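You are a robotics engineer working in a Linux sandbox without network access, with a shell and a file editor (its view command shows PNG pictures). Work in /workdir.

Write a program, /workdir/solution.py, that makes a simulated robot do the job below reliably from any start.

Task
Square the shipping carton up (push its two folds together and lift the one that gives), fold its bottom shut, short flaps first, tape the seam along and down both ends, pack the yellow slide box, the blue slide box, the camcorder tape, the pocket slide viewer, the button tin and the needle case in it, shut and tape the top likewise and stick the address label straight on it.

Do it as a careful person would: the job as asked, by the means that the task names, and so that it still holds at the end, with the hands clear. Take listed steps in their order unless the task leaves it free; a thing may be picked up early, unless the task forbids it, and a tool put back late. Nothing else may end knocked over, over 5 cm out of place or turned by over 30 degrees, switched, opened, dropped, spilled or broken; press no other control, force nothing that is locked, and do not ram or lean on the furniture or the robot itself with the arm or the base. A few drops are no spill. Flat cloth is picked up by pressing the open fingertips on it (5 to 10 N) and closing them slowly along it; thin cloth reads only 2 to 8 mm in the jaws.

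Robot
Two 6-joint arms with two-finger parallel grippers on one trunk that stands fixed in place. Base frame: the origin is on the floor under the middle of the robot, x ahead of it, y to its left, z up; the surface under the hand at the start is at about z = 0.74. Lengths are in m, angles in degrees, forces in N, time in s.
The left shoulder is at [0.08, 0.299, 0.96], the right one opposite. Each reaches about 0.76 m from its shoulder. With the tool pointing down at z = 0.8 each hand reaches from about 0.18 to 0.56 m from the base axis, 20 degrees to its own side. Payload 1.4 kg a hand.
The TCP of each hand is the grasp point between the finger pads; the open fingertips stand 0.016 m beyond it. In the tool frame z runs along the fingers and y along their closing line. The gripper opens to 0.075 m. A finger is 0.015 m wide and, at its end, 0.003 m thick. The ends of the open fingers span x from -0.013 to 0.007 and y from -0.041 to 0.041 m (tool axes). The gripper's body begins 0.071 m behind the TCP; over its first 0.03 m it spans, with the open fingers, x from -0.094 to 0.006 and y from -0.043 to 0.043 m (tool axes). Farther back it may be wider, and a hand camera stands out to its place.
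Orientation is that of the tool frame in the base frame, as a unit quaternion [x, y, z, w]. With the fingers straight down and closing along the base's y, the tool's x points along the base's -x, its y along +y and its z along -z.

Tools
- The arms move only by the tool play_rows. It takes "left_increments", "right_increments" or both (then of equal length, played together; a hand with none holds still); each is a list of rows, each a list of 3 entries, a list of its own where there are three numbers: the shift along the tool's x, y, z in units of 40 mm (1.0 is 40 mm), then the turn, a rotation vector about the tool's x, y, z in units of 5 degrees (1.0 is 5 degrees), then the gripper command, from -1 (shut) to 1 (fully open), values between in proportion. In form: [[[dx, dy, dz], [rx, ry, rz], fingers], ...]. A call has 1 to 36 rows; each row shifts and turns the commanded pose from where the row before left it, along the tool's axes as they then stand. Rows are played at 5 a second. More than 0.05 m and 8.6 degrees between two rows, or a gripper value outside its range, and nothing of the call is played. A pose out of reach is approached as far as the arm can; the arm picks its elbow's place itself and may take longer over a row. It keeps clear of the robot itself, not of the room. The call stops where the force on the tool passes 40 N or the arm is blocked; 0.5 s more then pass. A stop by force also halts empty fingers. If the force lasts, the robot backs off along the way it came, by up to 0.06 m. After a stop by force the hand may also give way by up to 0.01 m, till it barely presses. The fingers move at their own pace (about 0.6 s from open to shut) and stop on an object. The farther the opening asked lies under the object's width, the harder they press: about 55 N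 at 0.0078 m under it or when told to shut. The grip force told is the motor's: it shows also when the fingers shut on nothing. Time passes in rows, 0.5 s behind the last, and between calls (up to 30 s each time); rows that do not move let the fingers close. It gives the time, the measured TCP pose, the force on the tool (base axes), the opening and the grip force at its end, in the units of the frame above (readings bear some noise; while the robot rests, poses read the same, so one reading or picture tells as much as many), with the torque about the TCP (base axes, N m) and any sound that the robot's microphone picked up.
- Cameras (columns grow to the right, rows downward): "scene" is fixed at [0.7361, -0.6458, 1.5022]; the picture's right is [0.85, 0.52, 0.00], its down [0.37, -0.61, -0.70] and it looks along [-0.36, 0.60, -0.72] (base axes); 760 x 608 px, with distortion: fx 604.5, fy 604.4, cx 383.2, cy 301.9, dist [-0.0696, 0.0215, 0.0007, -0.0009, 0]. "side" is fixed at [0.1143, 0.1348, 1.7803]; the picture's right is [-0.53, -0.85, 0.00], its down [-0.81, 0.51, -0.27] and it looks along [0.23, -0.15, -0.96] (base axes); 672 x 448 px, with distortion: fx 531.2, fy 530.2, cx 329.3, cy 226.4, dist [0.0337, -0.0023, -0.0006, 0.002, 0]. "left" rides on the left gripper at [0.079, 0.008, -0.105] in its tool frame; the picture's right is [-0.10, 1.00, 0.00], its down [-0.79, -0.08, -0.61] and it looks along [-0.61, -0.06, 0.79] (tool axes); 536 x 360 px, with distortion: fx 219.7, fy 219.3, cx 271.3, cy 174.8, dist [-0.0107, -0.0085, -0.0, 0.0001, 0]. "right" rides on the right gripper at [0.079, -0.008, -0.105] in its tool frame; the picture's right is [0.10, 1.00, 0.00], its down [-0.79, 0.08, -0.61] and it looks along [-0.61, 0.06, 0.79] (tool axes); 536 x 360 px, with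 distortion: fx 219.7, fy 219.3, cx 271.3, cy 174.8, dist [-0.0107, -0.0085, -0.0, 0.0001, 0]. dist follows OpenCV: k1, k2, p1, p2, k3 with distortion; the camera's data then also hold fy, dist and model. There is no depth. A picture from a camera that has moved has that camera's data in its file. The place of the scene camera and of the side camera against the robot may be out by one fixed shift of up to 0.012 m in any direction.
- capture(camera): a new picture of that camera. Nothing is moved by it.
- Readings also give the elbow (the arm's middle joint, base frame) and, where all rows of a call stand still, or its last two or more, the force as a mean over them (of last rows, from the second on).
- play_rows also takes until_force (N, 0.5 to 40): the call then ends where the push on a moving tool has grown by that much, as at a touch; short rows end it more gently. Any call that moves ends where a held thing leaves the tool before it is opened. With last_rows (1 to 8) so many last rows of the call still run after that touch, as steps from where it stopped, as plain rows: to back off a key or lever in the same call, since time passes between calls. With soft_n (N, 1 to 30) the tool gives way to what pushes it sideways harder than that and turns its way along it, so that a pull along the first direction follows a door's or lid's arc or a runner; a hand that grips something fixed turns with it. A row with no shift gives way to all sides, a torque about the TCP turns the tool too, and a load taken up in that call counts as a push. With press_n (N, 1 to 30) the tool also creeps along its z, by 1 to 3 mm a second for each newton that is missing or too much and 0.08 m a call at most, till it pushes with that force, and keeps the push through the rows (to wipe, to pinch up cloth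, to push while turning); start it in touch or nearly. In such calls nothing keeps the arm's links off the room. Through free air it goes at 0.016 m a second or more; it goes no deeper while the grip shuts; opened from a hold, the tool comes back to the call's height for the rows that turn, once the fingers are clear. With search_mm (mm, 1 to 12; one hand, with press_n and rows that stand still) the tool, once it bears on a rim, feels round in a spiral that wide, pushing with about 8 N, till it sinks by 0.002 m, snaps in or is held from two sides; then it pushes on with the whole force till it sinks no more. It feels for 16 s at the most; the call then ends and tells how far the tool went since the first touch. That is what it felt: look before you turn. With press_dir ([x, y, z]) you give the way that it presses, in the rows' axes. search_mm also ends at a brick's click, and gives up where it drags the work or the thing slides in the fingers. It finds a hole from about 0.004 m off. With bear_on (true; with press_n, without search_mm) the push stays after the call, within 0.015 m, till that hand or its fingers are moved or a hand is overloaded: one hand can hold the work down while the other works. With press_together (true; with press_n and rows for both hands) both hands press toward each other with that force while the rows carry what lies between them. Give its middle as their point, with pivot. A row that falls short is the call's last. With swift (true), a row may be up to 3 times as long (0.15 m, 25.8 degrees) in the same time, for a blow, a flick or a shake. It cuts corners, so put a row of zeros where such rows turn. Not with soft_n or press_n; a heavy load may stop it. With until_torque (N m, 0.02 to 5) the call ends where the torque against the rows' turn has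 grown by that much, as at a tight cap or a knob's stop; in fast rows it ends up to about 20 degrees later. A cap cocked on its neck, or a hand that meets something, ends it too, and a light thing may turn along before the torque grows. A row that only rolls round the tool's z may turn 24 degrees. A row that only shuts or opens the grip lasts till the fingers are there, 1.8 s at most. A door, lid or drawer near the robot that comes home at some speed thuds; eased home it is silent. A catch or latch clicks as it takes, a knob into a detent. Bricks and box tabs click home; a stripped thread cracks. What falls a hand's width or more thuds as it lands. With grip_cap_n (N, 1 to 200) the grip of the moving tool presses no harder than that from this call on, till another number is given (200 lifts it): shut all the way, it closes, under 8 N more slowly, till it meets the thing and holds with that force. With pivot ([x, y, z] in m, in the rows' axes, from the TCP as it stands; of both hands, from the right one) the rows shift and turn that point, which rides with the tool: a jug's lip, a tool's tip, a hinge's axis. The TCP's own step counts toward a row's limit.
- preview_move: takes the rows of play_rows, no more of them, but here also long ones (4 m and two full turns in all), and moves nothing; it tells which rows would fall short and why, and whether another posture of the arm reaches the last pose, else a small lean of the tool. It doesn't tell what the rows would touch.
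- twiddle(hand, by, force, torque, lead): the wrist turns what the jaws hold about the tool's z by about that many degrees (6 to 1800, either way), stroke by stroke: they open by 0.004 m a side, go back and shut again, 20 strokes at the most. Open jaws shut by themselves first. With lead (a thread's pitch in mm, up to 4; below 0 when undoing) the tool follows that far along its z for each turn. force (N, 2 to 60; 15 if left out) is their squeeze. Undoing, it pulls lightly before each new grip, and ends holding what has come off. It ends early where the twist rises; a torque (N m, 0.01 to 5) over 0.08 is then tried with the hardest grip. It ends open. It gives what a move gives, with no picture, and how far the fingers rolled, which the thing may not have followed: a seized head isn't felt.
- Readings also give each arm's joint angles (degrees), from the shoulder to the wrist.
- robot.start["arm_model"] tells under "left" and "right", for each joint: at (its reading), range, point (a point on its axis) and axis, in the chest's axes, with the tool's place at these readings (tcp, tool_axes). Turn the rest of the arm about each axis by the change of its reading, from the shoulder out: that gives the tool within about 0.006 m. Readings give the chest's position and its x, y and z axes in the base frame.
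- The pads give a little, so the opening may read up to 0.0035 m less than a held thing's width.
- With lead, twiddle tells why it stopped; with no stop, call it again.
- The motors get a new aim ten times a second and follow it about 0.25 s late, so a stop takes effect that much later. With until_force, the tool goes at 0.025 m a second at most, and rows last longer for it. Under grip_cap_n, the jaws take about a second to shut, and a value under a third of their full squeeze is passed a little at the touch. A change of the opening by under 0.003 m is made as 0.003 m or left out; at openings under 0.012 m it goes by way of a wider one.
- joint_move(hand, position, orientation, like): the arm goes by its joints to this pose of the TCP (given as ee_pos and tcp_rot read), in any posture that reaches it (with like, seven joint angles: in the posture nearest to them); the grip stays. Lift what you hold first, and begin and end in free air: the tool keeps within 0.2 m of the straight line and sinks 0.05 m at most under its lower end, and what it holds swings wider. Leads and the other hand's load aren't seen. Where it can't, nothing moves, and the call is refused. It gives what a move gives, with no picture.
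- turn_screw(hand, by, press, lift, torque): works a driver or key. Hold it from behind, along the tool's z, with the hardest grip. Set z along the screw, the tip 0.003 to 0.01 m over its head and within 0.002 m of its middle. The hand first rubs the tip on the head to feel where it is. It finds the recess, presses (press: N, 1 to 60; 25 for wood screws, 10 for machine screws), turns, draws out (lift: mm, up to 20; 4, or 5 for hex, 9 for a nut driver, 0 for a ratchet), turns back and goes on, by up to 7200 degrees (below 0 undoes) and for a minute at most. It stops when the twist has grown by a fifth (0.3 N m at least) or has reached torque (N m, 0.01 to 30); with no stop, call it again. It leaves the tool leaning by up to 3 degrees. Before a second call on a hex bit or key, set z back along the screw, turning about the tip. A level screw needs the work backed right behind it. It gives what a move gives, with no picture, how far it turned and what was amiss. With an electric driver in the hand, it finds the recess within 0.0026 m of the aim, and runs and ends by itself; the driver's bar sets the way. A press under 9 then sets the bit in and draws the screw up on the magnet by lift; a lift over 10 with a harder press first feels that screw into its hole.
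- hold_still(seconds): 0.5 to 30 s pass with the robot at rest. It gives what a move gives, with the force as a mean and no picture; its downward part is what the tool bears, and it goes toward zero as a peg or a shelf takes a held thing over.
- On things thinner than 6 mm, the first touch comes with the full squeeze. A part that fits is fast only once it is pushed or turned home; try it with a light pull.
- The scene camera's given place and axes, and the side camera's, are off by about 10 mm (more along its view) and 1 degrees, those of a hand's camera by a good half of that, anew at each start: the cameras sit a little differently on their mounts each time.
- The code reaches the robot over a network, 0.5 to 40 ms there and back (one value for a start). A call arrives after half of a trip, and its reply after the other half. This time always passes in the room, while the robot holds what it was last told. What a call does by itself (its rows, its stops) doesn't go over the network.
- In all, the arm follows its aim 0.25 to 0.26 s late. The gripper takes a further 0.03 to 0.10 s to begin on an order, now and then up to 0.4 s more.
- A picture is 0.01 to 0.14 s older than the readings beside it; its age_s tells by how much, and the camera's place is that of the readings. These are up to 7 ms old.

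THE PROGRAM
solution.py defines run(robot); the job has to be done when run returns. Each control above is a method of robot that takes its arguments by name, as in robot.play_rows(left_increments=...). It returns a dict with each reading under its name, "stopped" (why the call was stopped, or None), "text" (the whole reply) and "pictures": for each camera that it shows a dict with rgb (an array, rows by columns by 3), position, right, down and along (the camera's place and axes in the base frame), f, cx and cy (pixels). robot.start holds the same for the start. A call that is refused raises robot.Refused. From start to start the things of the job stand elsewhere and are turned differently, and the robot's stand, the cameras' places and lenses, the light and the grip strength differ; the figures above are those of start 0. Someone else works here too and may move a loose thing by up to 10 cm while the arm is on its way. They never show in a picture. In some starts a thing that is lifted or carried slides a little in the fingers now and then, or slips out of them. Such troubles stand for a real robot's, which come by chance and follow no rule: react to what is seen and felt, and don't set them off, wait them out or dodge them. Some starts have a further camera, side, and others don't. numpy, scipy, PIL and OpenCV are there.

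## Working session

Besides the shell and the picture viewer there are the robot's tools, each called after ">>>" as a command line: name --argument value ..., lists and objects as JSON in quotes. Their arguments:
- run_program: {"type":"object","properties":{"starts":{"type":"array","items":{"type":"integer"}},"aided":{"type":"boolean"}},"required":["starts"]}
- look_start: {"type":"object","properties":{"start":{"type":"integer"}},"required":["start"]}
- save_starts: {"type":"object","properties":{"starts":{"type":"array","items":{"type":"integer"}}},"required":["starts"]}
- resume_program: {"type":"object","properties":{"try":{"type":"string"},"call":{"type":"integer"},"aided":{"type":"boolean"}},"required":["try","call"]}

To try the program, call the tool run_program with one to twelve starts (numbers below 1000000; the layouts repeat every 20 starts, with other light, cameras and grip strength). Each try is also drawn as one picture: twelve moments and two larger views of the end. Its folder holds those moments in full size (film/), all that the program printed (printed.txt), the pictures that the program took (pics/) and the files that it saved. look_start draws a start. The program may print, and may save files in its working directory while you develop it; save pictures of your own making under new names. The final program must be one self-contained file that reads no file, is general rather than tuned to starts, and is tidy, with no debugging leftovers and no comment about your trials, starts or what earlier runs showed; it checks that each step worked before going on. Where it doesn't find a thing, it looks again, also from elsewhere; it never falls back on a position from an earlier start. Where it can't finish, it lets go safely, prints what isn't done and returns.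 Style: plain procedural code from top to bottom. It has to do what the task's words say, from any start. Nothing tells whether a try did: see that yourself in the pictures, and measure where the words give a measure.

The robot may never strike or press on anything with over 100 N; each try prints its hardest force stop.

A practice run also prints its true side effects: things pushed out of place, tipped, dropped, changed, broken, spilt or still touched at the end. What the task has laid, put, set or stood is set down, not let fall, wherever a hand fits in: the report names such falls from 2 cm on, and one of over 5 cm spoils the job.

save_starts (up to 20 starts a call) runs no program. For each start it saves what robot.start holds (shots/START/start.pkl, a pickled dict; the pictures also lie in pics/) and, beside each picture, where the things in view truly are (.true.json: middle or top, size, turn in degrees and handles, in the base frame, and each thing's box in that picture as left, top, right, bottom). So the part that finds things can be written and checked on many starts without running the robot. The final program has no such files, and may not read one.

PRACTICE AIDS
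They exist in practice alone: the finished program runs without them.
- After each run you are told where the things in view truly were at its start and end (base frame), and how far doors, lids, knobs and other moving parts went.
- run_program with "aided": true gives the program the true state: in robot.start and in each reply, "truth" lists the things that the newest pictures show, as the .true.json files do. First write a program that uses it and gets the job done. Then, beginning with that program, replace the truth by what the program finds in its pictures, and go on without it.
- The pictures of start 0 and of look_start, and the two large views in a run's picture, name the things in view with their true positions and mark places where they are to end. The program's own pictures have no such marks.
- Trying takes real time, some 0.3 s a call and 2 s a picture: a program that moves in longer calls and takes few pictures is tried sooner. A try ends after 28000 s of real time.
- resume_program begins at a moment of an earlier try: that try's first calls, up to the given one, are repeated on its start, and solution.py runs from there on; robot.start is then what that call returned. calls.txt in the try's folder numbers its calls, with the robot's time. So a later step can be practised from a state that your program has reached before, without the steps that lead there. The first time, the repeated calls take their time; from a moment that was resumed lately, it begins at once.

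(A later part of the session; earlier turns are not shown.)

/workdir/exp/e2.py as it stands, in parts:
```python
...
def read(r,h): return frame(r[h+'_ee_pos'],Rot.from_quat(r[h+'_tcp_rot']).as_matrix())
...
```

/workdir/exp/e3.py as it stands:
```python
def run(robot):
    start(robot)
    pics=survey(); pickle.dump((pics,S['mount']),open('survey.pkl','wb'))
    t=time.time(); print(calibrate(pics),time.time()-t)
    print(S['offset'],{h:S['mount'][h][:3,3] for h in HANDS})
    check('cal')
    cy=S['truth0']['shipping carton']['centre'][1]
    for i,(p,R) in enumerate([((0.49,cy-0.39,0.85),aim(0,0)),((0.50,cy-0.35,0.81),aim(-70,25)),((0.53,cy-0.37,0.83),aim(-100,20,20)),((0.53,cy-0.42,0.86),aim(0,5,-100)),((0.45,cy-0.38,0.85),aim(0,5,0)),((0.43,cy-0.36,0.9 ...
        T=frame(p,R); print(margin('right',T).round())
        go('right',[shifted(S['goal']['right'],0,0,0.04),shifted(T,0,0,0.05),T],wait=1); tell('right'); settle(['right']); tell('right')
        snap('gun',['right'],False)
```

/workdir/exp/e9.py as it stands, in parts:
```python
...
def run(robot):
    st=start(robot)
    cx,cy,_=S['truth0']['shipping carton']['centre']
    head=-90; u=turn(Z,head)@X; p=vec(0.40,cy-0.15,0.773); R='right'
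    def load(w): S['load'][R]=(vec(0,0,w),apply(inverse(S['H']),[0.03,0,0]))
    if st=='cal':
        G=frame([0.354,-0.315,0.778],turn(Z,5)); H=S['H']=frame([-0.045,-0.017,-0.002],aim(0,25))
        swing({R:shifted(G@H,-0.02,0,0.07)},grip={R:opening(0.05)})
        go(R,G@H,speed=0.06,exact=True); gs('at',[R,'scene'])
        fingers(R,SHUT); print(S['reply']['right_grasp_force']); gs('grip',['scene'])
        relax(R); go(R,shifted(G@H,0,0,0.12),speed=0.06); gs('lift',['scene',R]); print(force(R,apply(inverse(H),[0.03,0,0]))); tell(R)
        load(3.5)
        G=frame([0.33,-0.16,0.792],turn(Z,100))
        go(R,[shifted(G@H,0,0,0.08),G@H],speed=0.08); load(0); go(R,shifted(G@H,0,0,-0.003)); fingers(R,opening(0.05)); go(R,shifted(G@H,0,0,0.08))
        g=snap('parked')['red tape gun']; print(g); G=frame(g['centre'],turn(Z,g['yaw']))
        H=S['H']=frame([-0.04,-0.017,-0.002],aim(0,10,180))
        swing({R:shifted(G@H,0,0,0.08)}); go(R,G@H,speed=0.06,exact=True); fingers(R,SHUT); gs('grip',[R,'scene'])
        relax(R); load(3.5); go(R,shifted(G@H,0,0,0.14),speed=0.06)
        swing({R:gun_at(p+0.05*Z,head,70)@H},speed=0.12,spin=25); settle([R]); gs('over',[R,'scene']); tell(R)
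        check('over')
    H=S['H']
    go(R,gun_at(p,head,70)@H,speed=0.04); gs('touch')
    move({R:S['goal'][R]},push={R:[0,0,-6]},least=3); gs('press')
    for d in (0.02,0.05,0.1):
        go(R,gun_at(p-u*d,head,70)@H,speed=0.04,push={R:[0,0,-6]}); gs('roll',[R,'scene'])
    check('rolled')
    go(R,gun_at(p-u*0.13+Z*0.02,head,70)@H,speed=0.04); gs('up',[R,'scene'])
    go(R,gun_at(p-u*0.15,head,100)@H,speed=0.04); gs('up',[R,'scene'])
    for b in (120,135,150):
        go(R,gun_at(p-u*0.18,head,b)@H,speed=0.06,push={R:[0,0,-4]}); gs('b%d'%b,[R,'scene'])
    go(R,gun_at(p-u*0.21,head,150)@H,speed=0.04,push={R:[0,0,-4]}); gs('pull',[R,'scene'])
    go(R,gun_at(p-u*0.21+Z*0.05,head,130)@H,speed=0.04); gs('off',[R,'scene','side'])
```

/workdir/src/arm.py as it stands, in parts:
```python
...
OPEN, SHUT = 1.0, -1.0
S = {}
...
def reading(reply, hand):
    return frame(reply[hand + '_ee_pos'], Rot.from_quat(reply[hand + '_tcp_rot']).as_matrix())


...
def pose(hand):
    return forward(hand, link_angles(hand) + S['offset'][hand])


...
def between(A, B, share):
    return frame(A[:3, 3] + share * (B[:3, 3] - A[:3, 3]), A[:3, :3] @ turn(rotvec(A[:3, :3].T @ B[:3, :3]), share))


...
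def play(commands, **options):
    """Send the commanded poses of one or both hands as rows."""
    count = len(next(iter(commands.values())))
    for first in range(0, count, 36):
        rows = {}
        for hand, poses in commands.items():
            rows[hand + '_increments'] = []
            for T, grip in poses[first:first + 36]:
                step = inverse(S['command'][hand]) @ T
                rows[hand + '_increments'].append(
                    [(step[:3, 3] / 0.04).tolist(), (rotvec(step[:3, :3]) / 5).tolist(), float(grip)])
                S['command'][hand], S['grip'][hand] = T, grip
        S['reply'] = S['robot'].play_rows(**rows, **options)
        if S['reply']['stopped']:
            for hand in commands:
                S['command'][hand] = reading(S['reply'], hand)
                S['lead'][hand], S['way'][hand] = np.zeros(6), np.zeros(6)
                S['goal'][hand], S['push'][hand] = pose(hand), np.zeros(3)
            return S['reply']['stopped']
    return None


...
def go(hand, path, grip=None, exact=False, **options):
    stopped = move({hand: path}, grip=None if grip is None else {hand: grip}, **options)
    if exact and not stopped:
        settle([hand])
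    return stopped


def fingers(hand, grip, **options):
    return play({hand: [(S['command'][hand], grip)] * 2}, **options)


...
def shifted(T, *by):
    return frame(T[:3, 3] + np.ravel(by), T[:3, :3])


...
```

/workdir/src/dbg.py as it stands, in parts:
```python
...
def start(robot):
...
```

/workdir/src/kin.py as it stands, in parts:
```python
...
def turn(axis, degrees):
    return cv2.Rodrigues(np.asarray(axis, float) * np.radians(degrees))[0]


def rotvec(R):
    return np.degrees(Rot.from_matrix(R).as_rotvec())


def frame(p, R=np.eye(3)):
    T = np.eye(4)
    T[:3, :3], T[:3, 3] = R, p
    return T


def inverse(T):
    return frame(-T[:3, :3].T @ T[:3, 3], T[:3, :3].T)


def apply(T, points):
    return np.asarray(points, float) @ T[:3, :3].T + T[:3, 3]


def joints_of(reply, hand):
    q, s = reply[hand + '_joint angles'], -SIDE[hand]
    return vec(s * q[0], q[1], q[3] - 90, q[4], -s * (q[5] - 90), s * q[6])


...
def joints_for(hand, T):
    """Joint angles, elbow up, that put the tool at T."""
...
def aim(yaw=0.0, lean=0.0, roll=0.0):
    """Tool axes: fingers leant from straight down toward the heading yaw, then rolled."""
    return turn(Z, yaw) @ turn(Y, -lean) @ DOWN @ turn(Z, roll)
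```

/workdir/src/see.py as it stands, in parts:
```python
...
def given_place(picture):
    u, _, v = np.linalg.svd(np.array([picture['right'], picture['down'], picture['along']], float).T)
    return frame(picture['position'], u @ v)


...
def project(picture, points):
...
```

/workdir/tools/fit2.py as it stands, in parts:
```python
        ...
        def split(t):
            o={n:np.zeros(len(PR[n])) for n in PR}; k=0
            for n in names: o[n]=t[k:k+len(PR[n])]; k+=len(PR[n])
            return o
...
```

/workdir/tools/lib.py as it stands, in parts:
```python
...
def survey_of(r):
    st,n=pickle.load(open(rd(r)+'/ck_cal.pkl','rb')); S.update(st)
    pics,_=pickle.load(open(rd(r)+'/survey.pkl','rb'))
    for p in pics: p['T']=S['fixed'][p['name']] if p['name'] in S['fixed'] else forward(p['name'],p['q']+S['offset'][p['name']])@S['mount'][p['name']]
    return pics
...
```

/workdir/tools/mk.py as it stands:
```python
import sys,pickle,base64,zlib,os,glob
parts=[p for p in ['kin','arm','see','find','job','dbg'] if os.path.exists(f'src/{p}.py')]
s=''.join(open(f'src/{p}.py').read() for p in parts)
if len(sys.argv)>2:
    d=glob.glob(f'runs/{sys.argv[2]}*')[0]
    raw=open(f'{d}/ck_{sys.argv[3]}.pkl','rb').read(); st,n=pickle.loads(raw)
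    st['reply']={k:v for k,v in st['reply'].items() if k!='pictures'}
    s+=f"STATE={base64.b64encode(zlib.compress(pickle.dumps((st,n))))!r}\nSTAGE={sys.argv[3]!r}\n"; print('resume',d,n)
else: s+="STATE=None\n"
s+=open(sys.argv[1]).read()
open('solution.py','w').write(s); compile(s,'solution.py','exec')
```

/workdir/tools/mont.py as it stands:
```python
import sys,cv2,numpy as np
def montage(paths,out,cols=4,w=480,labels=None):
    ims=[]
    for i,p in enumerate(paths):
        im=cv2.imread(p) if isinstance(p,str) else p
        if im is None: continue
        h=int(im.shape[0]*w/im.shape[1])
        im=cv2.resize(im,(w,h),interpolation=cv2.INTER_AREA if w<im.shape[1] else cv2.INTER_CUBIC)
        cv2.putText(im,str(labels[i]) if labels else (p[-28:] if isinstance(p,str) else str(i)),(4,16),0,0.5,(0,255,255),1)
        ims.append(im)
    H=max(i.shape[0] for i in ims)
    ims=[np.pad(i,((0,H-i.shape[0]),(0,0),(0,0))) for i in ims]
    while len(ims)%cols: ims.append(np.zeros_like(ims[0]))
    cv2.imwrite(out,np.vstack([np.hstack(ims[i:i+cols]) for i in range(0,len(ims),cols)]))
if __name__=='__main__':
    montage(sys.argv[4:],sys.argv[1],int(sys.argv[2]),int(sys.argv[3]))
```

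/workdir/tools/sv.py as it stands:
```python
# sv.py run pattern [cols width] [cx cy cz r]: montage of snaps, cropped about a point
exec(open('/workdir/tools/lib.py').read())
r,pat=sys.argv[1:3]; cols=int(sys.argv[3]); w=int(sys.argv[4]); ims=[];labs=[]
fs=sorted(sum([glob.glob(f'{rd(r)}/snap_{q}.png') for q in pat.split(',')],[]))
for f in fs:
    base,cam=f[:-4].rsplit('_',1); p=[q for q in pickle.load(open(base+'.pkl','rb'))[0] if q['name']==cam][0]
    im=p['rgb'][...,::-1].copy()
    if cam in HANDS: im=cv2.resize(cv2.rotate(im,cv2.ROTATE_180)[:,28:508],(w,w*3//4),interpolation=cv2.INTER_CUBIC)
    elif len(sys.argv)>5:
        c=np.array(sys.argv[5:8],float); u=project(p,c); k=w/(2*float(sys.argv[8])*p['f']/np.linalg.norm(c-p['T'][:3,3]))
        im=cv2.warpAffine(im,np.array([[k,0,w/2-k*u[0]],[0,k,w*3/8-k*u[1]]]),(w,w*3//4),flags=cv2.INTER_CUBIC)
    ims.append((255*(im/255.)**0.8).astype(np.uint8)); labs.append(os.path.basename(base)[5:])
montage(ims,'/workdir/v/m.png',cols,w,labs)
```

>>> resume_program --try "005_start14" --call 51 --aided true

```text
start 14: the program crashed; ended at 128 s after 66 calls; force stops 0; side effects: none; picture: runs/015_start14/film.png
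truly, at the start (base frame, m): shipping carton middle [0.313, 0.042, 0.751], turned -90.0 degrees; yellow slide box middle [0.533, 0.291, 0.762], turned 116.0 degrees; shipping carton inside top [0.271, 0.042, 0.827], turned -90.0 degrees; blue slide box middle [0.485, 0.381, 0.764], turned 169.0 degrees; camcorder tape middle [0.336, 0.228, 0.758], turned 0.0 degrees; pocket slide viewer middle [0.231, 0.227, 0.766], turned -90.0 degrees; button tin middle [0.268, 0.307, 0.762], turned -74.0 degrees; needle case middle [0.345, 0.374, 0.759], turned 103.0 degrees; address label middle [0.421, -0.457, 0.824], turned -90.0 degrees; shipping carton back bottom flap middle [0.227, -0.108, 0.76], turned to 0.0 degrees (shut 90.0, open 0.0); shipping carton back wall middle [0.314, -0.107, 0.76], turned to 178.0 degrees (shut 90.0, open 0.0); shipping carton front bottom flap middle [0.226, 0.042, 0.751], turned to 0.0 degrees (shut 90.0, open 0.0); packing board middle [0.343, -0.062, 0.744], turned -90.0 degrees; shipping carton left bottom flap middle [0.23, 0.077, 0.757], turned to 0.0 degrees (shut 90.0, open 0.0); shipping carton left wall middle [0.312, 0.078, 0.757], turned to 2.0 degrees (shut 90.0, open 0.0); shipping carton right bottom flap middle [0.232, -0.143, 0.753], turned to -0.0 degrees (shut 90.0, open 0.0)
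truly, at the end (base frame, m): shipping carton middle [0.313, 0.043, 0.755], turned -90.0 degrees; yellow slide box middle [0.533, 0.291, 0.762], turned 116.0 degrees; shipping carton inside top [0.271, 0.04, 0.831], turned -90.0 degrees; blue slide box middle [0.485, 0.381, 0.764], turned 169.0 degrees; camcorder tape middle [0.336, 0.228, 0.758], turned 0.0 degrees; pocket slide viewer middle [0.231, 0.227, 0.766], turned -90.0 degrees; button tin middle [0.268, 0.307, 0.762], turned -74.0 degrees; needle case middle [0.345, 0.374, 0.759], turned 103.0 degrees; address label middle [0.421, -0.457, 0.824], turned -90.0 degrees; shipping carton back top flap middle [0.4, -0.107, 0.758], turned to -0.0 degrees (shut 90.0, open 0.0); shipping carton back wall middle [0.314, -0.107, 0.758], turned to 178.0 degrees (shut 90.0, open 0.0); red tape gun middle [0.281, -0.175, 0.787], turned 104.0 degrees; shipping carton right top flap middle [0.396, -0.142, 0.751], turned to 0.1 degrees (shut 90.0, open 0.0); shipping carton right wall middle [0.314, -0.142, 0.751], turned to 2.0 degrees (shut 90.0, open 0.0); packing board middle [0.343, -0.062, 0.744], turned -90.0 degrees; shipping carton back bottom flap middle [0.227, -0.108, 0.758], turned to 0.0 degrees (shut 90.0, open 0.0)
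truly, parts that move: shipping carton back bottom flap turns from 90 (shut) to 0 (open) degrees: 0 at the start, 0 to 0 on the way, 0 at the end; shipping carton back wall turns from 90 (shut) to 0 (open) degrees: 178 at the start, 178 to 178 on the way, 178 at the end; shipping carton front bottom flap turns from 90 (shut) to 0 (open) degrees: 0 at the start, 0 to 0.4 on the way, 0.4 at the end; shipping carton left bottom flap turns from 90 (shut) to 0 (open) degrees: 0 at the start, 0 to 0 on the way, 0 at the end; shipping carton left wall turns from 90 (shut) to 0 (open) degrees: 2 at the start, 2 to 2 on the way, 2 at the end; shipping carton right bottom flap turns from 90 (shut) to 0 (open) degrees: -0 at the start, -0 to 0.3 on the way, 0.3 at the end; shipping carton right wall turns from 90 (shut) to 0 (open) degrees: 2 at the start, 2 to 2 on the way, 2 at the end; shipping carton right top flap turns from 90 (shut) to 0 (open) degrees: -0 at the start, -0 to 0.1 on the way, 0.1 at the end
384 -0.111  0.933] roller [ 0.379 -0.134  0.788] F [ 45.2  -7.8 -31.4] [0.0, 0.2, 0.9] [0.03, 0.0, 0.0] w 0.0 []
8 roll [0.313, 0.043, 0.755] -90.0 2 btf=0 bw=178 rtf=0 ftf=0 rw=2
   gun [0.281, -0.175, 0.787] 104.0 2 exp [ 0.386 -0.09   0.925] roller [ 0.379 -0.112  0.78 ] F [ 38.2  -5.6 -26.5] [-1.3, -1.5, 0.5] [-0.04, 0.04, 0.05] w 0.0 []
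9 roll [0.313, 0.043, 0.755] -90.0 2 btf=0 ftf=0 ltf=0 bw=178 rtf=0 lw=2
   gun None None None exp [ 0.388 -0.06   0.92 ] roller [ 0.38  -0.082  0.775] F [ 32.3  -3.9 -21.9] [-0.8, -1.5, 0.2] [0.02, -0.08, 0.04] w 0.0 []
10 roll [0.313, 0.043, 0.755] -90.0 2 ftf=0 ltf=0 lw=2 btf=0 bw=178 rtf=0
   gun None None None exp [ 0.389 -0.009  0.909] roller [ 0.381 -0.031  0.765] F [ 24.8  -2.1 -16.8] [-1.3, -2.6, -0.4] [0.01, -0.03, 0.06] w 0.0 []
CHECK rolled 105 t 121.0
11 up [0.313, 0.043, 0.755] -90.0 2 ltf=0 ftf=0 lw=2 btf=0 lbf=0 fbf=0
   gun None None None exp [0.402 0.034 0.957] roller [0.405 0.026 0.81 ] F [ 20.4  -0.4 -11.8] [-0.2, -0.7, 0.2] [0.0, -0.01, 0.03] w 0.0 []
12 up [0.313, 0.043, 0.755] -90.0 2 ftf=0 ltf=0 btf=0 lw=2 bw=178 rtf=0
   gun None None None exp [ 0.401 -0.02   0.951] roller [0.409 0.05  0.823] F [ 30.4  15.4 -26.4] [1.6, 1.8, 0.4] [-0.04, 0.04, -0.01] w 0.0 []
13 b120 [0.313, 0.043, 0.755] -90.0 2 btf=0 bw=178 rtf=0 ftf=0 rw=2
   gun [0.281, -0.175, 0.787] 104.0 2 exp [ 0.383 -0.05   0.898] roller [0.381 0.051 0.792] F [ 32.3  29.2 -32.2] [0.8, 1.3, 0.5] [-0.1, 0.05, -0.05] w 0.0 []
14 b135 [0.313, 0.043, 0.755] -90.0 2 btf=0 bw=178 rtf=0 rw=2 bbf=0
   gun [0.281, -0.175, 0.787] 104.0 2 exp [ 0.364 -0.088  0.855] roller [0.356 0.032 0.771] F [ 17.2  20.8 -15.7] [0.0, 0.7, 1.3] [-0.05, -0.01, -0.04] w 0.0 []
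Traceback (most recent call last):
  File "solution.py", line 553, in run
    go(R,gun_at(p-u*0.18,head,b)@H,speed=0.06,push={R:[0,0,-4]}); gs('b%d'%b,[R,'scene'])
    ~~^^^^^^^^^^^^^^^^^^^^^^^^^^^^^^^^^^^^^^^^^^^^^^^^^^^^^^^^^^
  File "solution.py", line 245, in go
    stopped = move({hand: path}, grip=None if grip is None else {hand: grip}, **options)
  File "solution.py", line 213, in move
    raise Failed(f'the {h} arm cannot reach a pose on its way (joints {q.round()})')
<run_path>.Failed: the right arm cannot reach a pose on its way (joints [ 41.  36.  69. -98. -32.  57.])
```

```bash
cd /workdir && head -22 runs/015_start14/printed.txt | cut -c1-330; python3 tools/sv.py 015 '00*,02*,03*,04*' 4 450 0.33 -0.25 0.83 0.25
```

```text
  TXT 53 right hand out of reach, approached as far as the arm can: row 5 (row 5: the arm would meet the robot's body; short by 0.004 m and 0.0 degrees)
  TXT 54 right hand out of reach, approached as far as the arm can: row 1 (row 1: the arm would meet the robot's body; short by 0.01 m and 0.0 degrees)
  TXT 55 right hand out of reach, approached as far as the arm can: row 1 (row 1: the arm would meet the robot's body; short by 0.012 m and 0.0 degrees)
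  TXT 56 right hand out of reach, approached as far as the arm can: row 1 (row 1: the arm would meet the robot's body; short by 0.012 m and 0.0 degrees)
  TXT 57 right hand out of reach, approached as far as the arm can: row 1 (row 1: the arm would meet the robot's body; short by 0.012 m and 0.0 degrees)
  TXT 58 right hand out of reach, approached as far as the arm can: row 1 (row 1: the arm would meet the robot's body; short by 0.012 m and 0.0 degrees)
0 at [0.313, 0.042, 0.751] -90.0 0 rw=2 rbf=0 rtf=0 bw=178 bbf=0
   gun [0.354, -0.315, 0.778] 5.0 0 exp [ 0.344 -0.316  0.797] roller [ 0.489 -0.34   0.796] F [ 171.    -0.2 -144.5] [-0.6, -0.7, 0.8] [0.01, 0.01, 0.04] w 0.05 []
49.9
1 grip [0.313, 0.042, 0.751] -90.0 0 rw=2 rbf=0 rtf=0 bw=178 bbf=0
   gun [0.355, -0.317, 0.778] 4.0 0 exp [ 0.344 -0.316  0.797] roller [ 0.489 -0.34   0.796] F [ 170.6   -0.3 -144.5] [-1.3, 0.4, 1.3] [-0.05, -0.06, 0.1] w 0.0216 []
2 lift [0.313, 0.042, 0.751] -90.0 0 rbf=0 rw=2 bbf=0 bw=178 rtf=0
   gun [0.307, -0.326, 0.933] 3.0 4 exp [ 0.3   -0.325  0.954] roller [ 0.444 -0.35   0.943] F [ 65.8  -2.6 -52.9] [-0.6, 0.1, -5.8] [-0.11, 0.32, 0.0] w 0.0216 []
[ 51.6   7.6 -68.9]
    right [ 0.256 -0.345  0.955] err [-54.7  -9.2  59.2] [ 0.3  4.3 -0.6] F [-0.6, 0.1, -5.8] w 0.0216
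3 parked [0.313, 0.043, 0.755] -90.0 2 rw=2 bw=178 rbf=0 rtf=0 bbf=0 btf=0
{'name': 'red tape gun', 'centre': [0.278, -0.176, 0.787], 'size': [0.307, 0.125, 0.058], 'yaw': 102.0, 'tilt': 2, 'foot_top_z': [0.752, 0.822], 'handles': [[0.315, -0.264, 0.784]]}
4 grip [0.313, 0.043, 0.755] -90.0 2 rw=2 rbf=0 bw=178 bbf=0 rtf=0 btf=0
   gun [0.281, -0.175, 0.787] 104.0 2 exp [ 0.276 -0.171  0.821] roller [ 0.284 -0.025  0.827] F [  2.7  23.6 -15.2] [-1.4, -1.9, 11.1] [-0.1, 0.0, -0.02] w 0.0 []
5 over [0.313, 0.043, 0.755] -90.0 2 btf=0 bw=178 rtf=0 ftf=0 rw=2
   gun [0.281, -0.175, 0.787] 104.0 2 exp [ 0.399 -0.095  1.011] roller [ 0.405 -0.104  0.864] F [ 41.4  -4.8 -21.7] [-0.5, 1.0, 1.0] [0.0, 0.04, -0.01] w 0.0 []
    right [ 0.4   -0.066  1.043] err [-2.  -1.3 42.4] [ 1.7 -2.5 -1.1] F [-0.5, 1.0, 1.0] w 0.0
```

View /workdir/v/m.png

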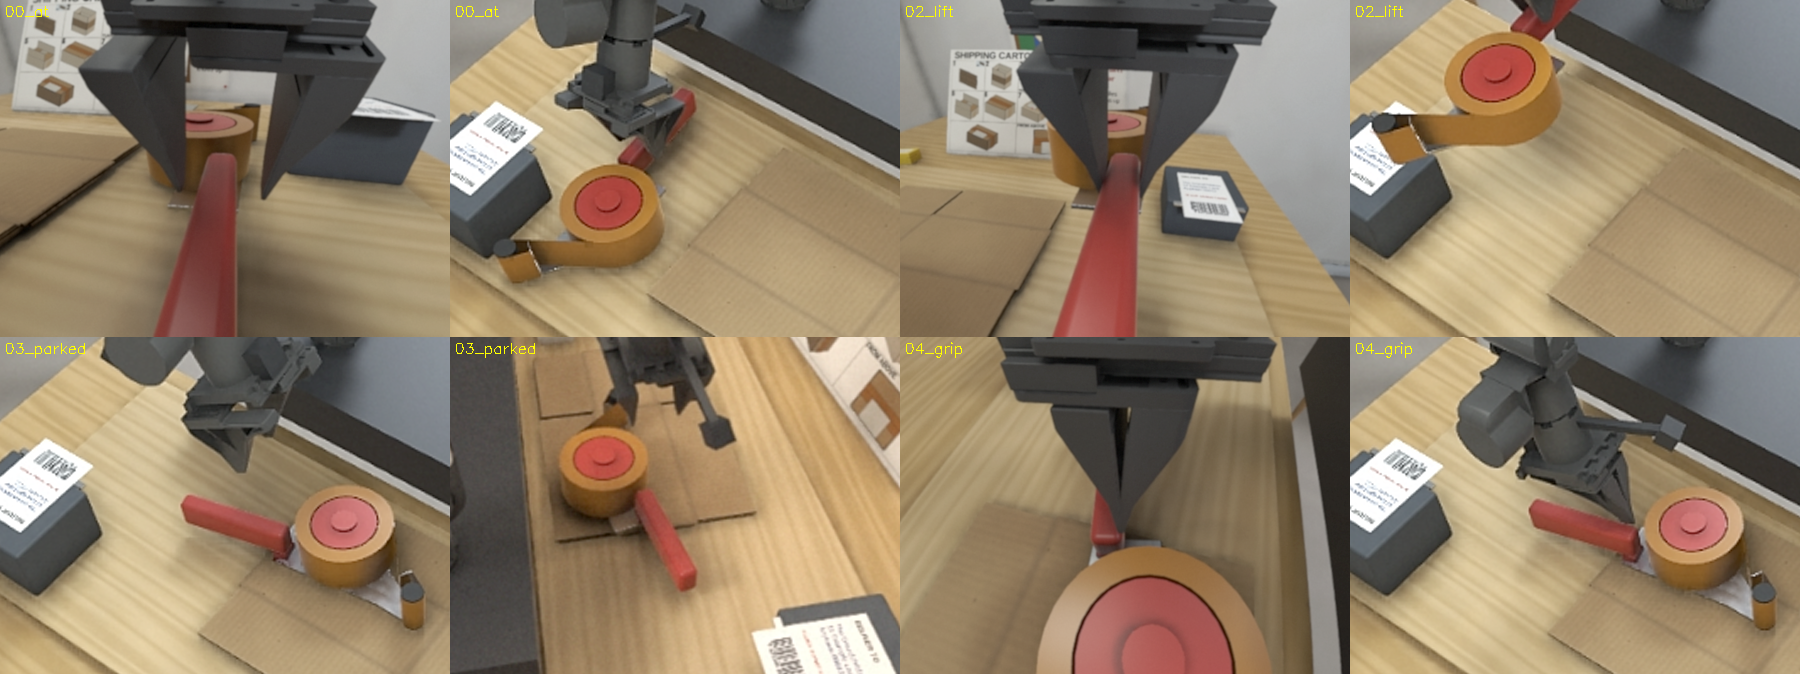

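```bash
cd /workdir && cat > exp/e7.py <<'E'
import re
def rows_to(h,poses):
    out=[]; C=S['command'][h]
    for T in poses:
        st=inverse(C)@T; out.append([(st[:3,3]/0.04).tolist(),(rotvec(st[:3,:3])/5).tolist(),S['grip'][h]]); C=T
    return out
def prev(h,poses): return S['robot'].r.preview_move(**{h+'_increments':rows_to(h,poses)})
def jm(h,T):
    S['reply']=S['robot'].joint_move(hand=h,position=T[:3,3].tolist(),orientation=Rot.from_matrix(T[:3,:3]).as_quat().tolist(),like=S['reply'][h+'_joint angles']); S['command'][h]=T
    print('jm',S['reply']['t'],(joints_for(h,T)-joints_of(S['reply'],h)).round(2),[l for l in S['reply']['text'].split('\n') if ':' not in l[:22]])
def run(robot):
    start(robot); h='right'
    print(S['reply']['t']); jm(h,S['command'][h]); jm(h,shifted(S['command'][h],0.03,0,-0.02))
    fingers(h,SHUT); fingers('left',SHUT)
    r=prev(h,[frame([0.25,-0.3,0.78],aim(0,25))]); print({k:v for k,v in r.items()})
    def ok(T):
        A=shifted(T,0.06,0,0.1)
        t=prev(h,[between(S['command'][h],A,0.5),A,shifted(T,0.06,0,0),shifted(T,0.02,0,0),T])['text']; return 'row 5' not in t and 'rows' not in t.split('short')[0][:0] and 'short' not in t, t
    log=[]
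    for y,z,yaw,lean,roll in ((-0.3,0.77,0,0,0),(-0.3,0.77,0,25,0),(-0.1,0.77,0,0,0),(-0.1,0.77,0,25,0),(-0.1,0.77,0,45,0),(-0.1,0.77,90,0,0),(-0.1,0.77,150,0,0),(-0.1,0.80,0,0,0),(-0.1,0.83,0,0,0),(-0.1,0.86,0,0,0),(0.0,0.77,45,45,0),(0.0,0.77,45,45,90),(0.0,0.77,45,45,-90),(-0.5,0.77,0,0,0),(0.0,0.95,0,20,0),(0.0,0.77,90,0,0)):
        lo,hi=0.1,0.38; why=''
        for i in range(7):
            x=(lo+hi)/2; g,t=ok(frame([x,y,z],aim(yaw,lean,roll)))
            if g: hi=x
            else: lo=x; why=t
        T=frame([hi,y,z],aim(yaw,lean,roll)); log.append((T,why))
        print(y,z,yaw,lean,roll,'x',round(hi,3),'cam',apply(T,[0.079,-0.008,-0.105]),'q',joints_for(h,T).round(),why[:170].replace('\n',' '))
    pickle.dump(log,open('log.pkl','wb'))
    go(h,frame([0.30,-0.3,0.80],aim(0,35))); print(S['reply']['text'][-420:],S['reply']['text'][:300])
E
python3 tools/mk.py exp/e7.py 005 cal
```

```text
resume runs/005_start14 51
```

>>> resume_program --try "005_start14" --call 51

```text
start 14: the program ran to its end; ended at 74 s after 118 calls; force stops 0; side effects: none; picture: runs/016_start14/film.png
truly, at the start (base frame, m): shipping carton middle [0.313, 0.042, 0.751], turned -90.0 degrees; yellow slide box middle [0.533, 0.291, 0.762], turned 116.0 degrees; shipping carton inside top [0.271, 0.042, 0.827], turned -90.0 degrees; blue slide box middle [0.485, 0.381, 0.764], turned 169.0 degrees; camcorder tape middle [0.336, 0.228, 0.758], turned 0.0 degrees; pocket slide viewer middle [0.231, 0.227, 0.766], turned -90.0 degrees; button tin middle [0.268, 0.307, 0.762], turned -74.0 degrees; needle case middle [0.345, 0.374, 0.759], turned 103.0 degrees; address label middle [0.421, -0.457, 0.824], turned -90.0 degrees; shipping carton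 back bottom flap middle [0.227, -0.108, 0.76], turned to 0.0 degrees (shut 90.0, open 0.0); shipping carton back wall middle [0.314, -0.107, 0.76], turned to 178.0 degrees (shut 90.0, open 0.0); shipping carton front bottom flap middle [0.226, 0.042, 0.751], turned to 0.0 degrees (shut 90.0, open 0.0); packing board middle [0.343, -0.062, 0.744], turned -90.0 degrees; shipping carton left bottom flap middle [0.23, 0.077, 0.757], turned to 0.0 degrees (shut 90.0, open 0.0); shipping carton left wall middle [0.312, 0.078, 0.757], turned to 2.0 degrees (shut 90.0, open 0.0); shipping carton right bottom flap middle [0.232, -0.143, 0.753], turned to -0.0 degrees (shut 90.0, open 0.0)
truly, at the end (base frame, m): shipping carton middle [0.313, 0.042, 0.751], turned -90.0 degrees; yellow slide box middle [0.533, 0.291, 0.762], turned 116.0 degrees; shipping carton inside top [0.271, 0.042, 0.827], turned -90.0 degrees; blue slide box middle [0.485, 0.381, 0.764], turned 169.0 degrees; camcorder tape middle [0.336, 0.228, 0.758], turned 0.0 degrees; pocket slide viewer middle [0.231, 0.227, 0.766], turned -90.0 degrees; button tin middle [0.268, 0.307, 0.762], turned -74.0 degrees; needle case middle [0.345, 0.374, 0.759], turned 103.0 degrees; address label middle [0.421, -0.457, 0.824], turned -90.0 degrees; red tape gun middle [0.354, -0.315, 0.778], turned 5.0 degrees; shipping carton right wall middle [0.314, -0.143, 0.753], turned to 2.0 degrees (shut 90.0, open 0.0); shipping carton right bottom flap middle [0.232, -0.143, 0.753], turned to -0.0 degrees (shut 90.0, open 0.0); shipping carton right top flap middle [0.396, -0.142, 0.753], turned to -0.0 degrees (shut 90.0, open 0.0); shipping carton back wall middle [0.314, -0.107, 0.76], turned to 178.0 degrees (shut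 90.0, open 0.0); shipping carton back bottom flap middle [0.227, -0.108, 0.76], turned to 0.0 degrees (shut 90.0, open 0.0); label feeder middle [0.447, -0.457, 0.786], turned -90.0 degrees
truly, parts that move: shipping carton back bottom flap turns from 90 (shut) to 0 (open) degrees: 0 at the start, 0 to 0 on the way, 0 at the end; shipping carton back wall turns from 90 (shut) to 0 (open) degrees: 178 at the start, 178 to 178 on the way, 178 at the end; shipping carton front bottom flap turns from 90 (shut) to 0 (open) degrees: 0 at the start, 0 to 0 on the way, 0 at the end; shipping carton left bottom flap turns from 90 (shut) to 0 (open) degrees: 0 at the start, 0 to 0 on the way, 0 at the end; shipping carton left wall turns from 90 (shut) to 0 (open) degrees: 2 at the start, 2 to 2 on the way, 2 at the end; shipping carton right bottom flap turns from 90 (shut) to 0 (open) degrees: -0 at the start, -0 to -0 on the way, -0 at the end; shipping carton right wall turns from 90 (shut) to 0 (open) degrees: 2 at the start, 2 to 2 on the way, 2 at the end; shipping carton right top flap turns from 90 (shut) to 0 (open) degrees: -0 at the start, -0 to -0 on the way, -0 at the end
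e from here)
-0.1 0.86 0 0 0 x 0.17 cam [ 0.091 -0.108  0.965] q [52.  3. 40. 47.  0. 52.] right hand would fall short: row 5 (row 5: the arm would meet the robot's body; short by 0.004 m and 0.0 degrees; no clear posture reaches the last pose from here)
0.0 0.77 45 45 0 x 0.275 cam [ 0.189 -0.098  0.788] q [ 57.  24.  55. -34.  -9.   9.] right hand would fall short: row 5 (row 5: the arm would meet the robot's body; short by 0.005 m and 0.0 degrees; no clear posture reaches the last pose from here; it doe
0.0 0.77 45 45 90 x 0.306 cam [ 0.193 -0.001  0.839] q [ 44.  31.  59. -45.   1.  89.] right hand would fall short: row 5 (row 5: the arm would meet the robot's body; short by 0.004 m and 0.0 degrees; no clear posture reaches the last pose from here; it doe
0.0 0.77 45 45 -90 x 0.29 cam [ 0.298 -0.104  0.85 ] q [ 65.  31.  57. -42. -14. -76.] right hand would fall short: row 5 (row 5: the arm would meet the robot's body; short by 0.004 m and 0.0 degrees; no clear posture reaches the last pose from here; it doe
-0.5 0.77 0 0 0 x 0.102 cam [ 0.023 -0.508  0.875] q [-67.  12.  57.  21.   0. -67.] 
0.0 0.95 0 20 0 x 0.12 cam [ 0.01  -0.008  1.022] q [ 82.   6.  14.  67. -20.  81.] right hand would fall short: row 5 (row 5: the arm would meet the robot's body; short by 0.005 m and 0.0 degrees; no clear posture reaches the last pose from here; it doe
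0.0 0.77 90 0 0 x 0.207 cam [ 0.215 -0.079  0.875] q [ 67.  37.  16.  37.   0. -23.] right hand would fall short: row 5 (row 5: the arm would meet the robot's body; short by 0.004 m and 0.0 degrees; no clear posture reaches the last pose from here; it doe
  TXT 56 right hand out of reach, approached as far as the arm can: row 7 (row 7: the arm would meet the robot's body; short by 0.025 m and 1.0 degrees)
rce: 38.5
right_joint angles: [-1.8, -14.4, 0.0, 160.1, 2.2, 88.8, 2.5]
right_elbow: [0.015, -0.299, 1.2161]
right hand out of reach, approached as far as the arm can: row 7 (row 7: the arm would meet the robot's body; short by 0.025 m and 1.0 degrees)
right joints allow a turn about the tool's z of: [120.0, -130.0]
chest position: [0.0001, 0.0001, 0.96]
chest axes: [[1.0, 0.0, 0.0], [0.0, 1.0, 0.0], [0.0, 0.0, 1.0]] t: 74.1
left_ee_pos: [0.2714, 0.298, 1.0748]
left_tcp_rot: [0.002, 0.973, -0.004, 0.23]
left_ft_force: [0.1, 0.3, -0.6]
left_wrist_torque: [-0.02, -0.02, 0.03]
left_width: 0.0
left_grasp_force: 38.5
left_joint angles: [0.2, -23.5, 0.0, 102.1, 74.8, 89.5, 0.0]
left_elbow: [-0.025, 0.3, 1.2021]
right_
```

```bash
cd /workdir && head -9 runs/016_start14/printed.txt | cut -c1-700
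```

```text
66.7
jm 67.5 [ 0.15 -0.37 -0.56 -0.42 -0.22 -0.2 ] []
jm 68.2 [ 0.21  0.37  0.53 -0.75 -0.2  -0.23] []
{'stopped': None, 'text': "right hand would fall short: row 1 (row 1: the arm would meet the robot's body; short by 0.126 m and 1.0 degrees; no clear posture reaches the last pose from here; it does with the tool turned by [0.0, 15.0, 0.0] degrees about the base axes)", 'right hand would fall short': "row 1 (row 1: the arm would meet the robot's body; short by 0.126 m and 1.0 degrees; no clear posture reaches the last pose from here; it does with the tool turned by [0.0, 15.0, 0.0] degrees about the base axes)", 'pictures': {}}
-0.3 0.77 0 0 0 x 0.203 cam [ 0.124 -0.308  0.875] q [ 0.  7. 64. 19.  0.  0.] right hand would fall short: row 5 (row 5: the arm would meet the robot's body; short by 0.005 m and 0.0 degrees; no clear posture reaches the last pose from here; it doe
-0.3 0.77 0 25 0 x 0.308 cam [ 0.192 -0.308  0.832] q [ 0.  8. 65. -7.  0.  0.] right hand would fall short: row 5 (row 5: the arm would meet the robot's body; short by 0.004 m and 0.0 degrees; no clear posture reaches the last pose from here; it doe
-0.1 0.77 0 0 0 x 0.17 cam [ 0.091 -0.108  0.875] q [52. 18. 49. 23.  0. 52.] right hand would fall short: row 5 (row 5: the arm would meet the robot's body; short by 0.004 m and 0.0 degrees; no clear posture reaches the last pose from here; it doe
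-0.1 0.77 0 25 0 x 0.308 cam [ 0.192 -0.108  0.832] q [ 43.  21.  44.   6. -17.  40.] right hand would fall short: row 5 (row 5: the arm would meet the robot's body; short by 0.004 m and 0.0 degrees; no clear posture reaches the last pose from here; it doe
-0.1 0.77 0 45 0 x 0.321 cam [ 0.191 -0.108  0.788] q [ 49.  21.  57. -21. -32.  39.] right hand would fall short: row 5 (row 5: the arm would meet the robot's body; short by 0.004 m and 0.0 degrees; no clear posture reaches the last pose from here; it doe
```

```bash
cd /workdir && sed -n 10,14p runs/016_start14/printed.txt | cut -c1-100; cat > /tmp/r.py <<'E'
exec(open('/workdir/tools/lib.py').read())
pics=survey_of('005'); ims=[]
for i in (24,25):
    p=pics[i]; im=p['rgb'][...,::-1].copy()
    for x,z,c in ((0.16,0.83,(0,0,255)),(0.16,0.80,(0,255,0)),(0.16,0.77,(255,0,0))):
        uv=project(p,np.array([[x,y,z] for y in np.arange(-0.45,0.451,0.05)]))
        for u in uv: cv2.circle(im,tuple(u.round().astype(int)),2,c,-1)
    ims.append(im)
p=pickle.load(open(f'/workdir/shots/0/start.pkl','rb'))['pictures']['scene']; p['T']=given_place(p);im=p['rgb'][...,::-1].copy()
for x,z,c in ((0.16,0.83,(0,0,255)),(0.16,0.80,(0,255,0)),(0.16,0.77,(255,0,0))):
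    uv=project(p,np.array([[x,y,z] for y in np.arange(-0.45,0.451,0.05)]))
    for u in uv: cv2.circle(im,tuple(u.round().astype(int)),2,c,-1)
ims.append(im)
montage([(255*(im/255.)**0.7).astype(np.uint8) for im in ims],'/workdir/v/m.png',3,660,['a','b','c'])
E
python3 /tmp/r.py
```

```text
-0.1 0.77 90 0 0 x 0.207 cam [ 0.215 -0.179  0.875] q [ 59.  23.  41.  26.   0. -31.] right hand wou
-0.1 0.77 150 0 0 x 0.26 cam [ 0.332 -0.133  0.875] q [ 54.  21.  43.  25.   0. -96.] right hand wou
-0.1 0.8 0 0 0 x 0.17 cam [ 0.091 -0.108  0.905] q [52. 12. 47. 31.  0. 52.] right hand would fall s
-0.1 0.83 0 0 0 x 0.17 cam [ 0.091 -0.108  0.935] q [52.  7. 44. 39.  0. 52.] right hand would fall 
-0.1 0.86 0 0 0 x 0.17 cam [ 0.091 -0.108  0.965] q [52.  3. 40. 47.  0. 52.] right hand would fall 
```

View /workdir/v/m.png

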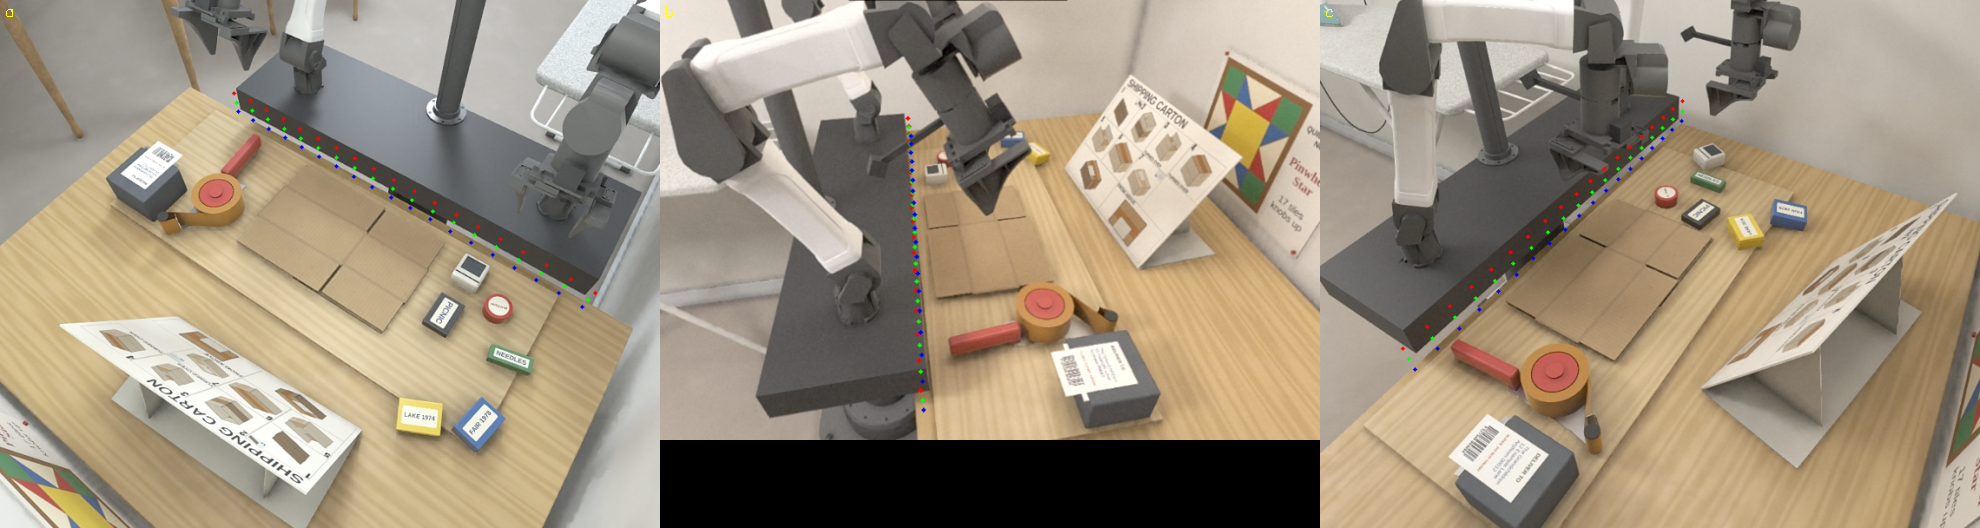

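```bash
cd /workdir
python3 - <<'E'
s=open('src/arm.py').read()
s=s.replace('''        if S['reply']['stopped']:
            for hand in commands:
                S['command'][hand] = reading(S['reply'], hand)
                S['lead'][hand], S['way'][hand] = np.zeros(6), np.zeros(6)
                S['goal'][hand], S['push'][hand] = pose(hand), np.zeros(3)
            return S['reply']['stopped']
    return None
''','''        short = [hand for hand in commands if f'{hand} hand out of reach' in S['reply']['text']]
        stopped = S['reply']['stopped']
        for hand in commands if stopped else short:
            S['command'][hand] = reading(S['reply'], hand)
            if not stopped:
                anchor(hand)
            S['lead'][hand], S['way'][hand] = np.zeros(6), np.zeros(6)
            S['goal'][hand], S['push'][hand] = pose(hand), np.zeros(3)
        if stopped or short:
            return stopped or 'out of reach'
    return None


def anchor(hand):
    """Make the robot's commanded pose the one kept here."""
    T = S['command'][hand]
    S['reply'] = S['robot'].joint_move(hand=hand, position=T[:3, 3].tolist(), like=S['reply'][hand + '_joint angles'],
                                       orientation=Rot.from_matrix(T[:3, :3]).as_quat().tolist())
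''')
open('src/arm.py','w').write(s)
s=open('exp/e9.py').read()
s=s.replace("aim(0,25))\n","aim(0,0))\n").replace('load(3.5)','load(5)').replace("[0.03,0,0]))\n    if st","[0.02,0,0]))\n    if st").replace('(120,135,150)','(120,135,145)').replace('head,150','head,145').replace("shifted(G@H,-0.02,0,0.07)","shifted(G@H,0,0,0.07)")
s=s.replace("G=frame([0.33,-0.16,0.792],turn(Z,100))","G=frame([0.33,-0.12,0.790],turn(Z,110))").replace("    if st=='cal':\n","    if st=='cal':\n        anchor(R)\n")
open('exp/e9.py','w').write(s)
E
python3 tools/mk.py exp/e9.py 005 cal
```

```text
resume runs/005_start14 51
```

>>> resume_program --try "005_start14" --call 51 --aided true

```text
start 14: the program crashed; ended at 128 s after 64 calls; force stops 0; side effects: keep gun is still touched; picture: runs/017_start14/film.png
truly, at the start (base frame, m): shipping carton middle [0.313, 0.042, 0.751], turned -90.0 degrees; yellow slide box middle [0.533, 0.291, 0.762], turned 116.0 degrees; shipping carton inside top [0.271, 0.042, 0.827], turned -90.0 degrees; blue slide box middle [0.485, 0.381, 0.764], turned 169.0 degrees; camcorder tape middle [0.336, 0.228, 0.758], turned 0.0 degrees; pocket slide viewer middle [0.231, 0.227, 0.766], turned -90.0 degrees; button tin middle [0.268, 0.307, 0.762], turned -74.0 degrees; needle case middle [0.345, 0.374, 0.759], turned 103.0 degrees; address label middle [0.421, -0.457, 0.824], turned -90.0 degrees; shipping carton back bottom flap middle [0.227, -0.108, 0.76], turned to 0.0 degrees (shut 90.0, open 0.0); shipping carton back wall middle [0.314, -0.107, 0.76], turned to 178.0 degrees (shut 90.0, open 0.0); shipping carton front bottom flap middle [0.226, 0.042, 0.751], turned to 0.0 degrees (shut 90.0, open 0.0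); packing board middle [0.343, -0.062, 0.744], turned -90.0 degrees; shipping carton left bottom flap middle [0.23, 0.077, 0.757], turned to 0.0 degrees (shut 90.0, open 0.0); shipping carton left wall middle [0.312, 0.078, 0.757], turned to 2.0 degrees (shut 90.0, open 0.0); shipping carton right bottom flap middle [0.232, -0.143, 0.753], turned to -0.0 degrees (shut 90.0, open 0.0)
truly, at the end (base frame, m): shipping carton middle [0.313, 0.043, 0.751], turned -90.0 degrees; yellow slide box middle [0.533, 0.291, 0.762], turned 116.0 degrees; shipping carton inside top [0.271, 0.042, 0.827], turned -90.0 degrees; blue slide box middle [0.485, 0.381, 0.764], turned 169.0 degrees; camcorder tape middle [0.336, 0.228, 0.758], turned 0.0 degrees; pocket slide viewer middle [0.231, 0.227, 0.766], turned -90.0 degrees; button tin middle [0.268, 0.307, 0.762], turned -74.0 degrees; needle case middle [0.345, 0.374, 0.759], turned 103.0 degrees; address label middle [0.421, -0.457, 0.824], turned -90.0 degrees; red tape gun middle [0.397, -0.061, 0.847], turned 90.0 degrees; shipping carton back top flap middle [0.4, -0.107, 0.76], turned to 0.5 degrees (shut 90.0, open 0.0); shipping carton right top flap middle [0.396, -0.142, 0.753], turned to -0.1 degrees (shut 90.0, open 0.0); packing board middle [0.343, -0.062, 0.744], turned -90.0 degrees; shipping carton back wall middle [0.314, -0.107, 0.76], turned to 178.0 degrees (shut 90.0, open 0.0); shipping carton right wall middle [0.314, -0.143, 0.753], turned to 2.0 degrees (shut 90.0, open 0.0); shipping carton front top flap middle [0.399, 0.043, 0.751], turned to 0.0 degrees (shut 90.0, open 0.0)
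truly, parts that move: shipping carton back bottom flap turns from 90 (shut) to 0 (open) degrees: 0 at the start, 0 to 0 on the way, 0 at the end; shipping carton back wall turns from 90 (shut) to 0 (open) degrees: 178 at the start, 178 to 178 on the way, 178 at the end; shipping carton front bottom flap turns from 90 (shut) to 0 (open) degrees: 0 at the start, 0 to 0 on the way, 0 at the end; shipping carton left bottom flap turns from 90 (shut) to 0 (open) degrees: 0 at the start, 0 to 0 on the way, -0 at the end; shipping carton left wall turns from 90 (shut) to 0 (open) degrees: 2 at the start, 2 to 2 on the way, 2 at the end; shipping carton right bottom flap turns from 90 (shut) to 0 (open) degrees: -0 at the start, -0 to -0 on the way, 0 at the end; shipping carton right wall turns from 90 (shut) to 0 (open) degrees: 2 at the start, 2 to 2 on the way, 2 at the end; shipping carton right top flap turns from 90 (shut) to 0 (open) degrees: -0 at the start, -0.1 to 0.1 on the way, -0.1 at the end
 -0.8 -11.3] [-1.0, -0.2, 6.2] [-0.05, 0.0, -0.02] w 0.0216 []
8 roll [0.313, 0.042, 0.755] -90.0 2 btf=0 rtf=0 bw=178 ftf=0 ltf=0
   gun [0.404, -0.092, 0.923] -93.0 90 exp [ 0.406 -0.084  0.925] roller [ 0.41  -0.1    0.779] F [-2.7  1.  -9.1] [0.6, -3.0, 6.2] [-0.26, -0.01, 0.07] w 0.0216 []
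9 roll [0.313, 0.042, 0.755] -90.0 2 btf=0 ftf=0 ltf=0 bw=178 rtf=0
   gun [0.402, -0.07, 0.923] -95.0 90 exp [ 0.403 -0.062  0.924] roller [ 0.405 -0.085  0.779] F [ -1.7   1.5 -10.6] [-0.3, -3.4, 6.6] [-0.56, 0.14, 0.05] w 0.0216 []
10 roll [0.313, 0.043, 0.751] -90.0 0 ftf=0 ltf=0 lw=2 btf=0 bw=178
   gun [0.403, -0.02, 0.923] -96.0 90 exp [ 0.403 -0.012  0.924] roller [ 0.404 -0.037  0.78 ] F [ -0.8   1.2 -10.7] [-0.4, -2.7, 8.9] [-0.56, 0.15, 0.11] w 0.0216 []
CHECK rolled 103 t 120.5
11 up [0.313, 0.043, 0.751] -90.0 0 ltf=0 ftf=0 lw=2 btf=0 lbf=0
   gun [0.405, 0.024, 0.927] -95.0 89 exp [0.403 0.031 0.93 ] roller [0.405 0.019 0.784] F [-1.   0.1 -1.4] [-0.6, -2.0, -3.5] [0.19, -0.03, -0.05] w 0.0216 []
12 up [0.313, 0.043, 0.751] -90.0 0 ftf=0 btf=0 ltf=0 bw=178 lw=2
   gun [0.403, -0.023, 0.9] 89.0 90 exp [ 0.403 -0.018  0.903] roller [0.406 0.048 0.772] F [ 1.5  0.9 -2.8] [0.8, 3.3, -4.8] [0.07, 0.02, -0.01] w 0.0216 []
13 b120 [0.313, 0.043, 0.751] -90.0 0 btf=0 ftf=0 bw=178 rtf=0 ltf=0
   gun [0.397, -0.038, 0.866] 92.0 89 exp [ 0.397 -0.034  0.869] roller [0.396 0.072 0.767] F [ 1.9  2.3 -5. ] [0.1, 0.7, -0.2] [0.14, 0.0, -0.01] w 0.0216 []
14 b135 [0.313, 0.043, 0.751] -90.0 0 btf=0 rtf=0 bw=178 rw=2 ftf=0
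   gun [0.397, -0.061, 0.847] 90.0 90 exp [ 0.396 -0.057  0.85 ] roller [0.398 0.072 0.78 ] F [ 2.8  4.2 -5.5] [-0.1, -1.1, 2.6] [-0.11, 0.24, 0.05] w 0.0216 []
Traceback (most recent call last):
  File "solution.py", line 565, in run
    go(R,gun_at(p-u*0.18,head,b)@H,speed=0.06,push={R:[0,0,-4]}); gs('b%d'%b,[R,'scene'])
    ~~^^^^^^^^^^^^^^^^^^^^^^^^^^^^^^^^^^^^^^^^^^^^^^^^^^^^^^^^^^
  File "solution.py", line 256, in go
    stopped = move({hand: path}, grip=None if grip is None else {hand: grip}, **options)
  File "solution.py", line 224, in move
    raise Failed(f'the {h} arm cannot reach a pose on its way (joints {q.round()})')
<run_path>.Failed: the right arm cannot reach a pose on its way (joints [ 41.  35.  69. -96. -33.  56.])
```

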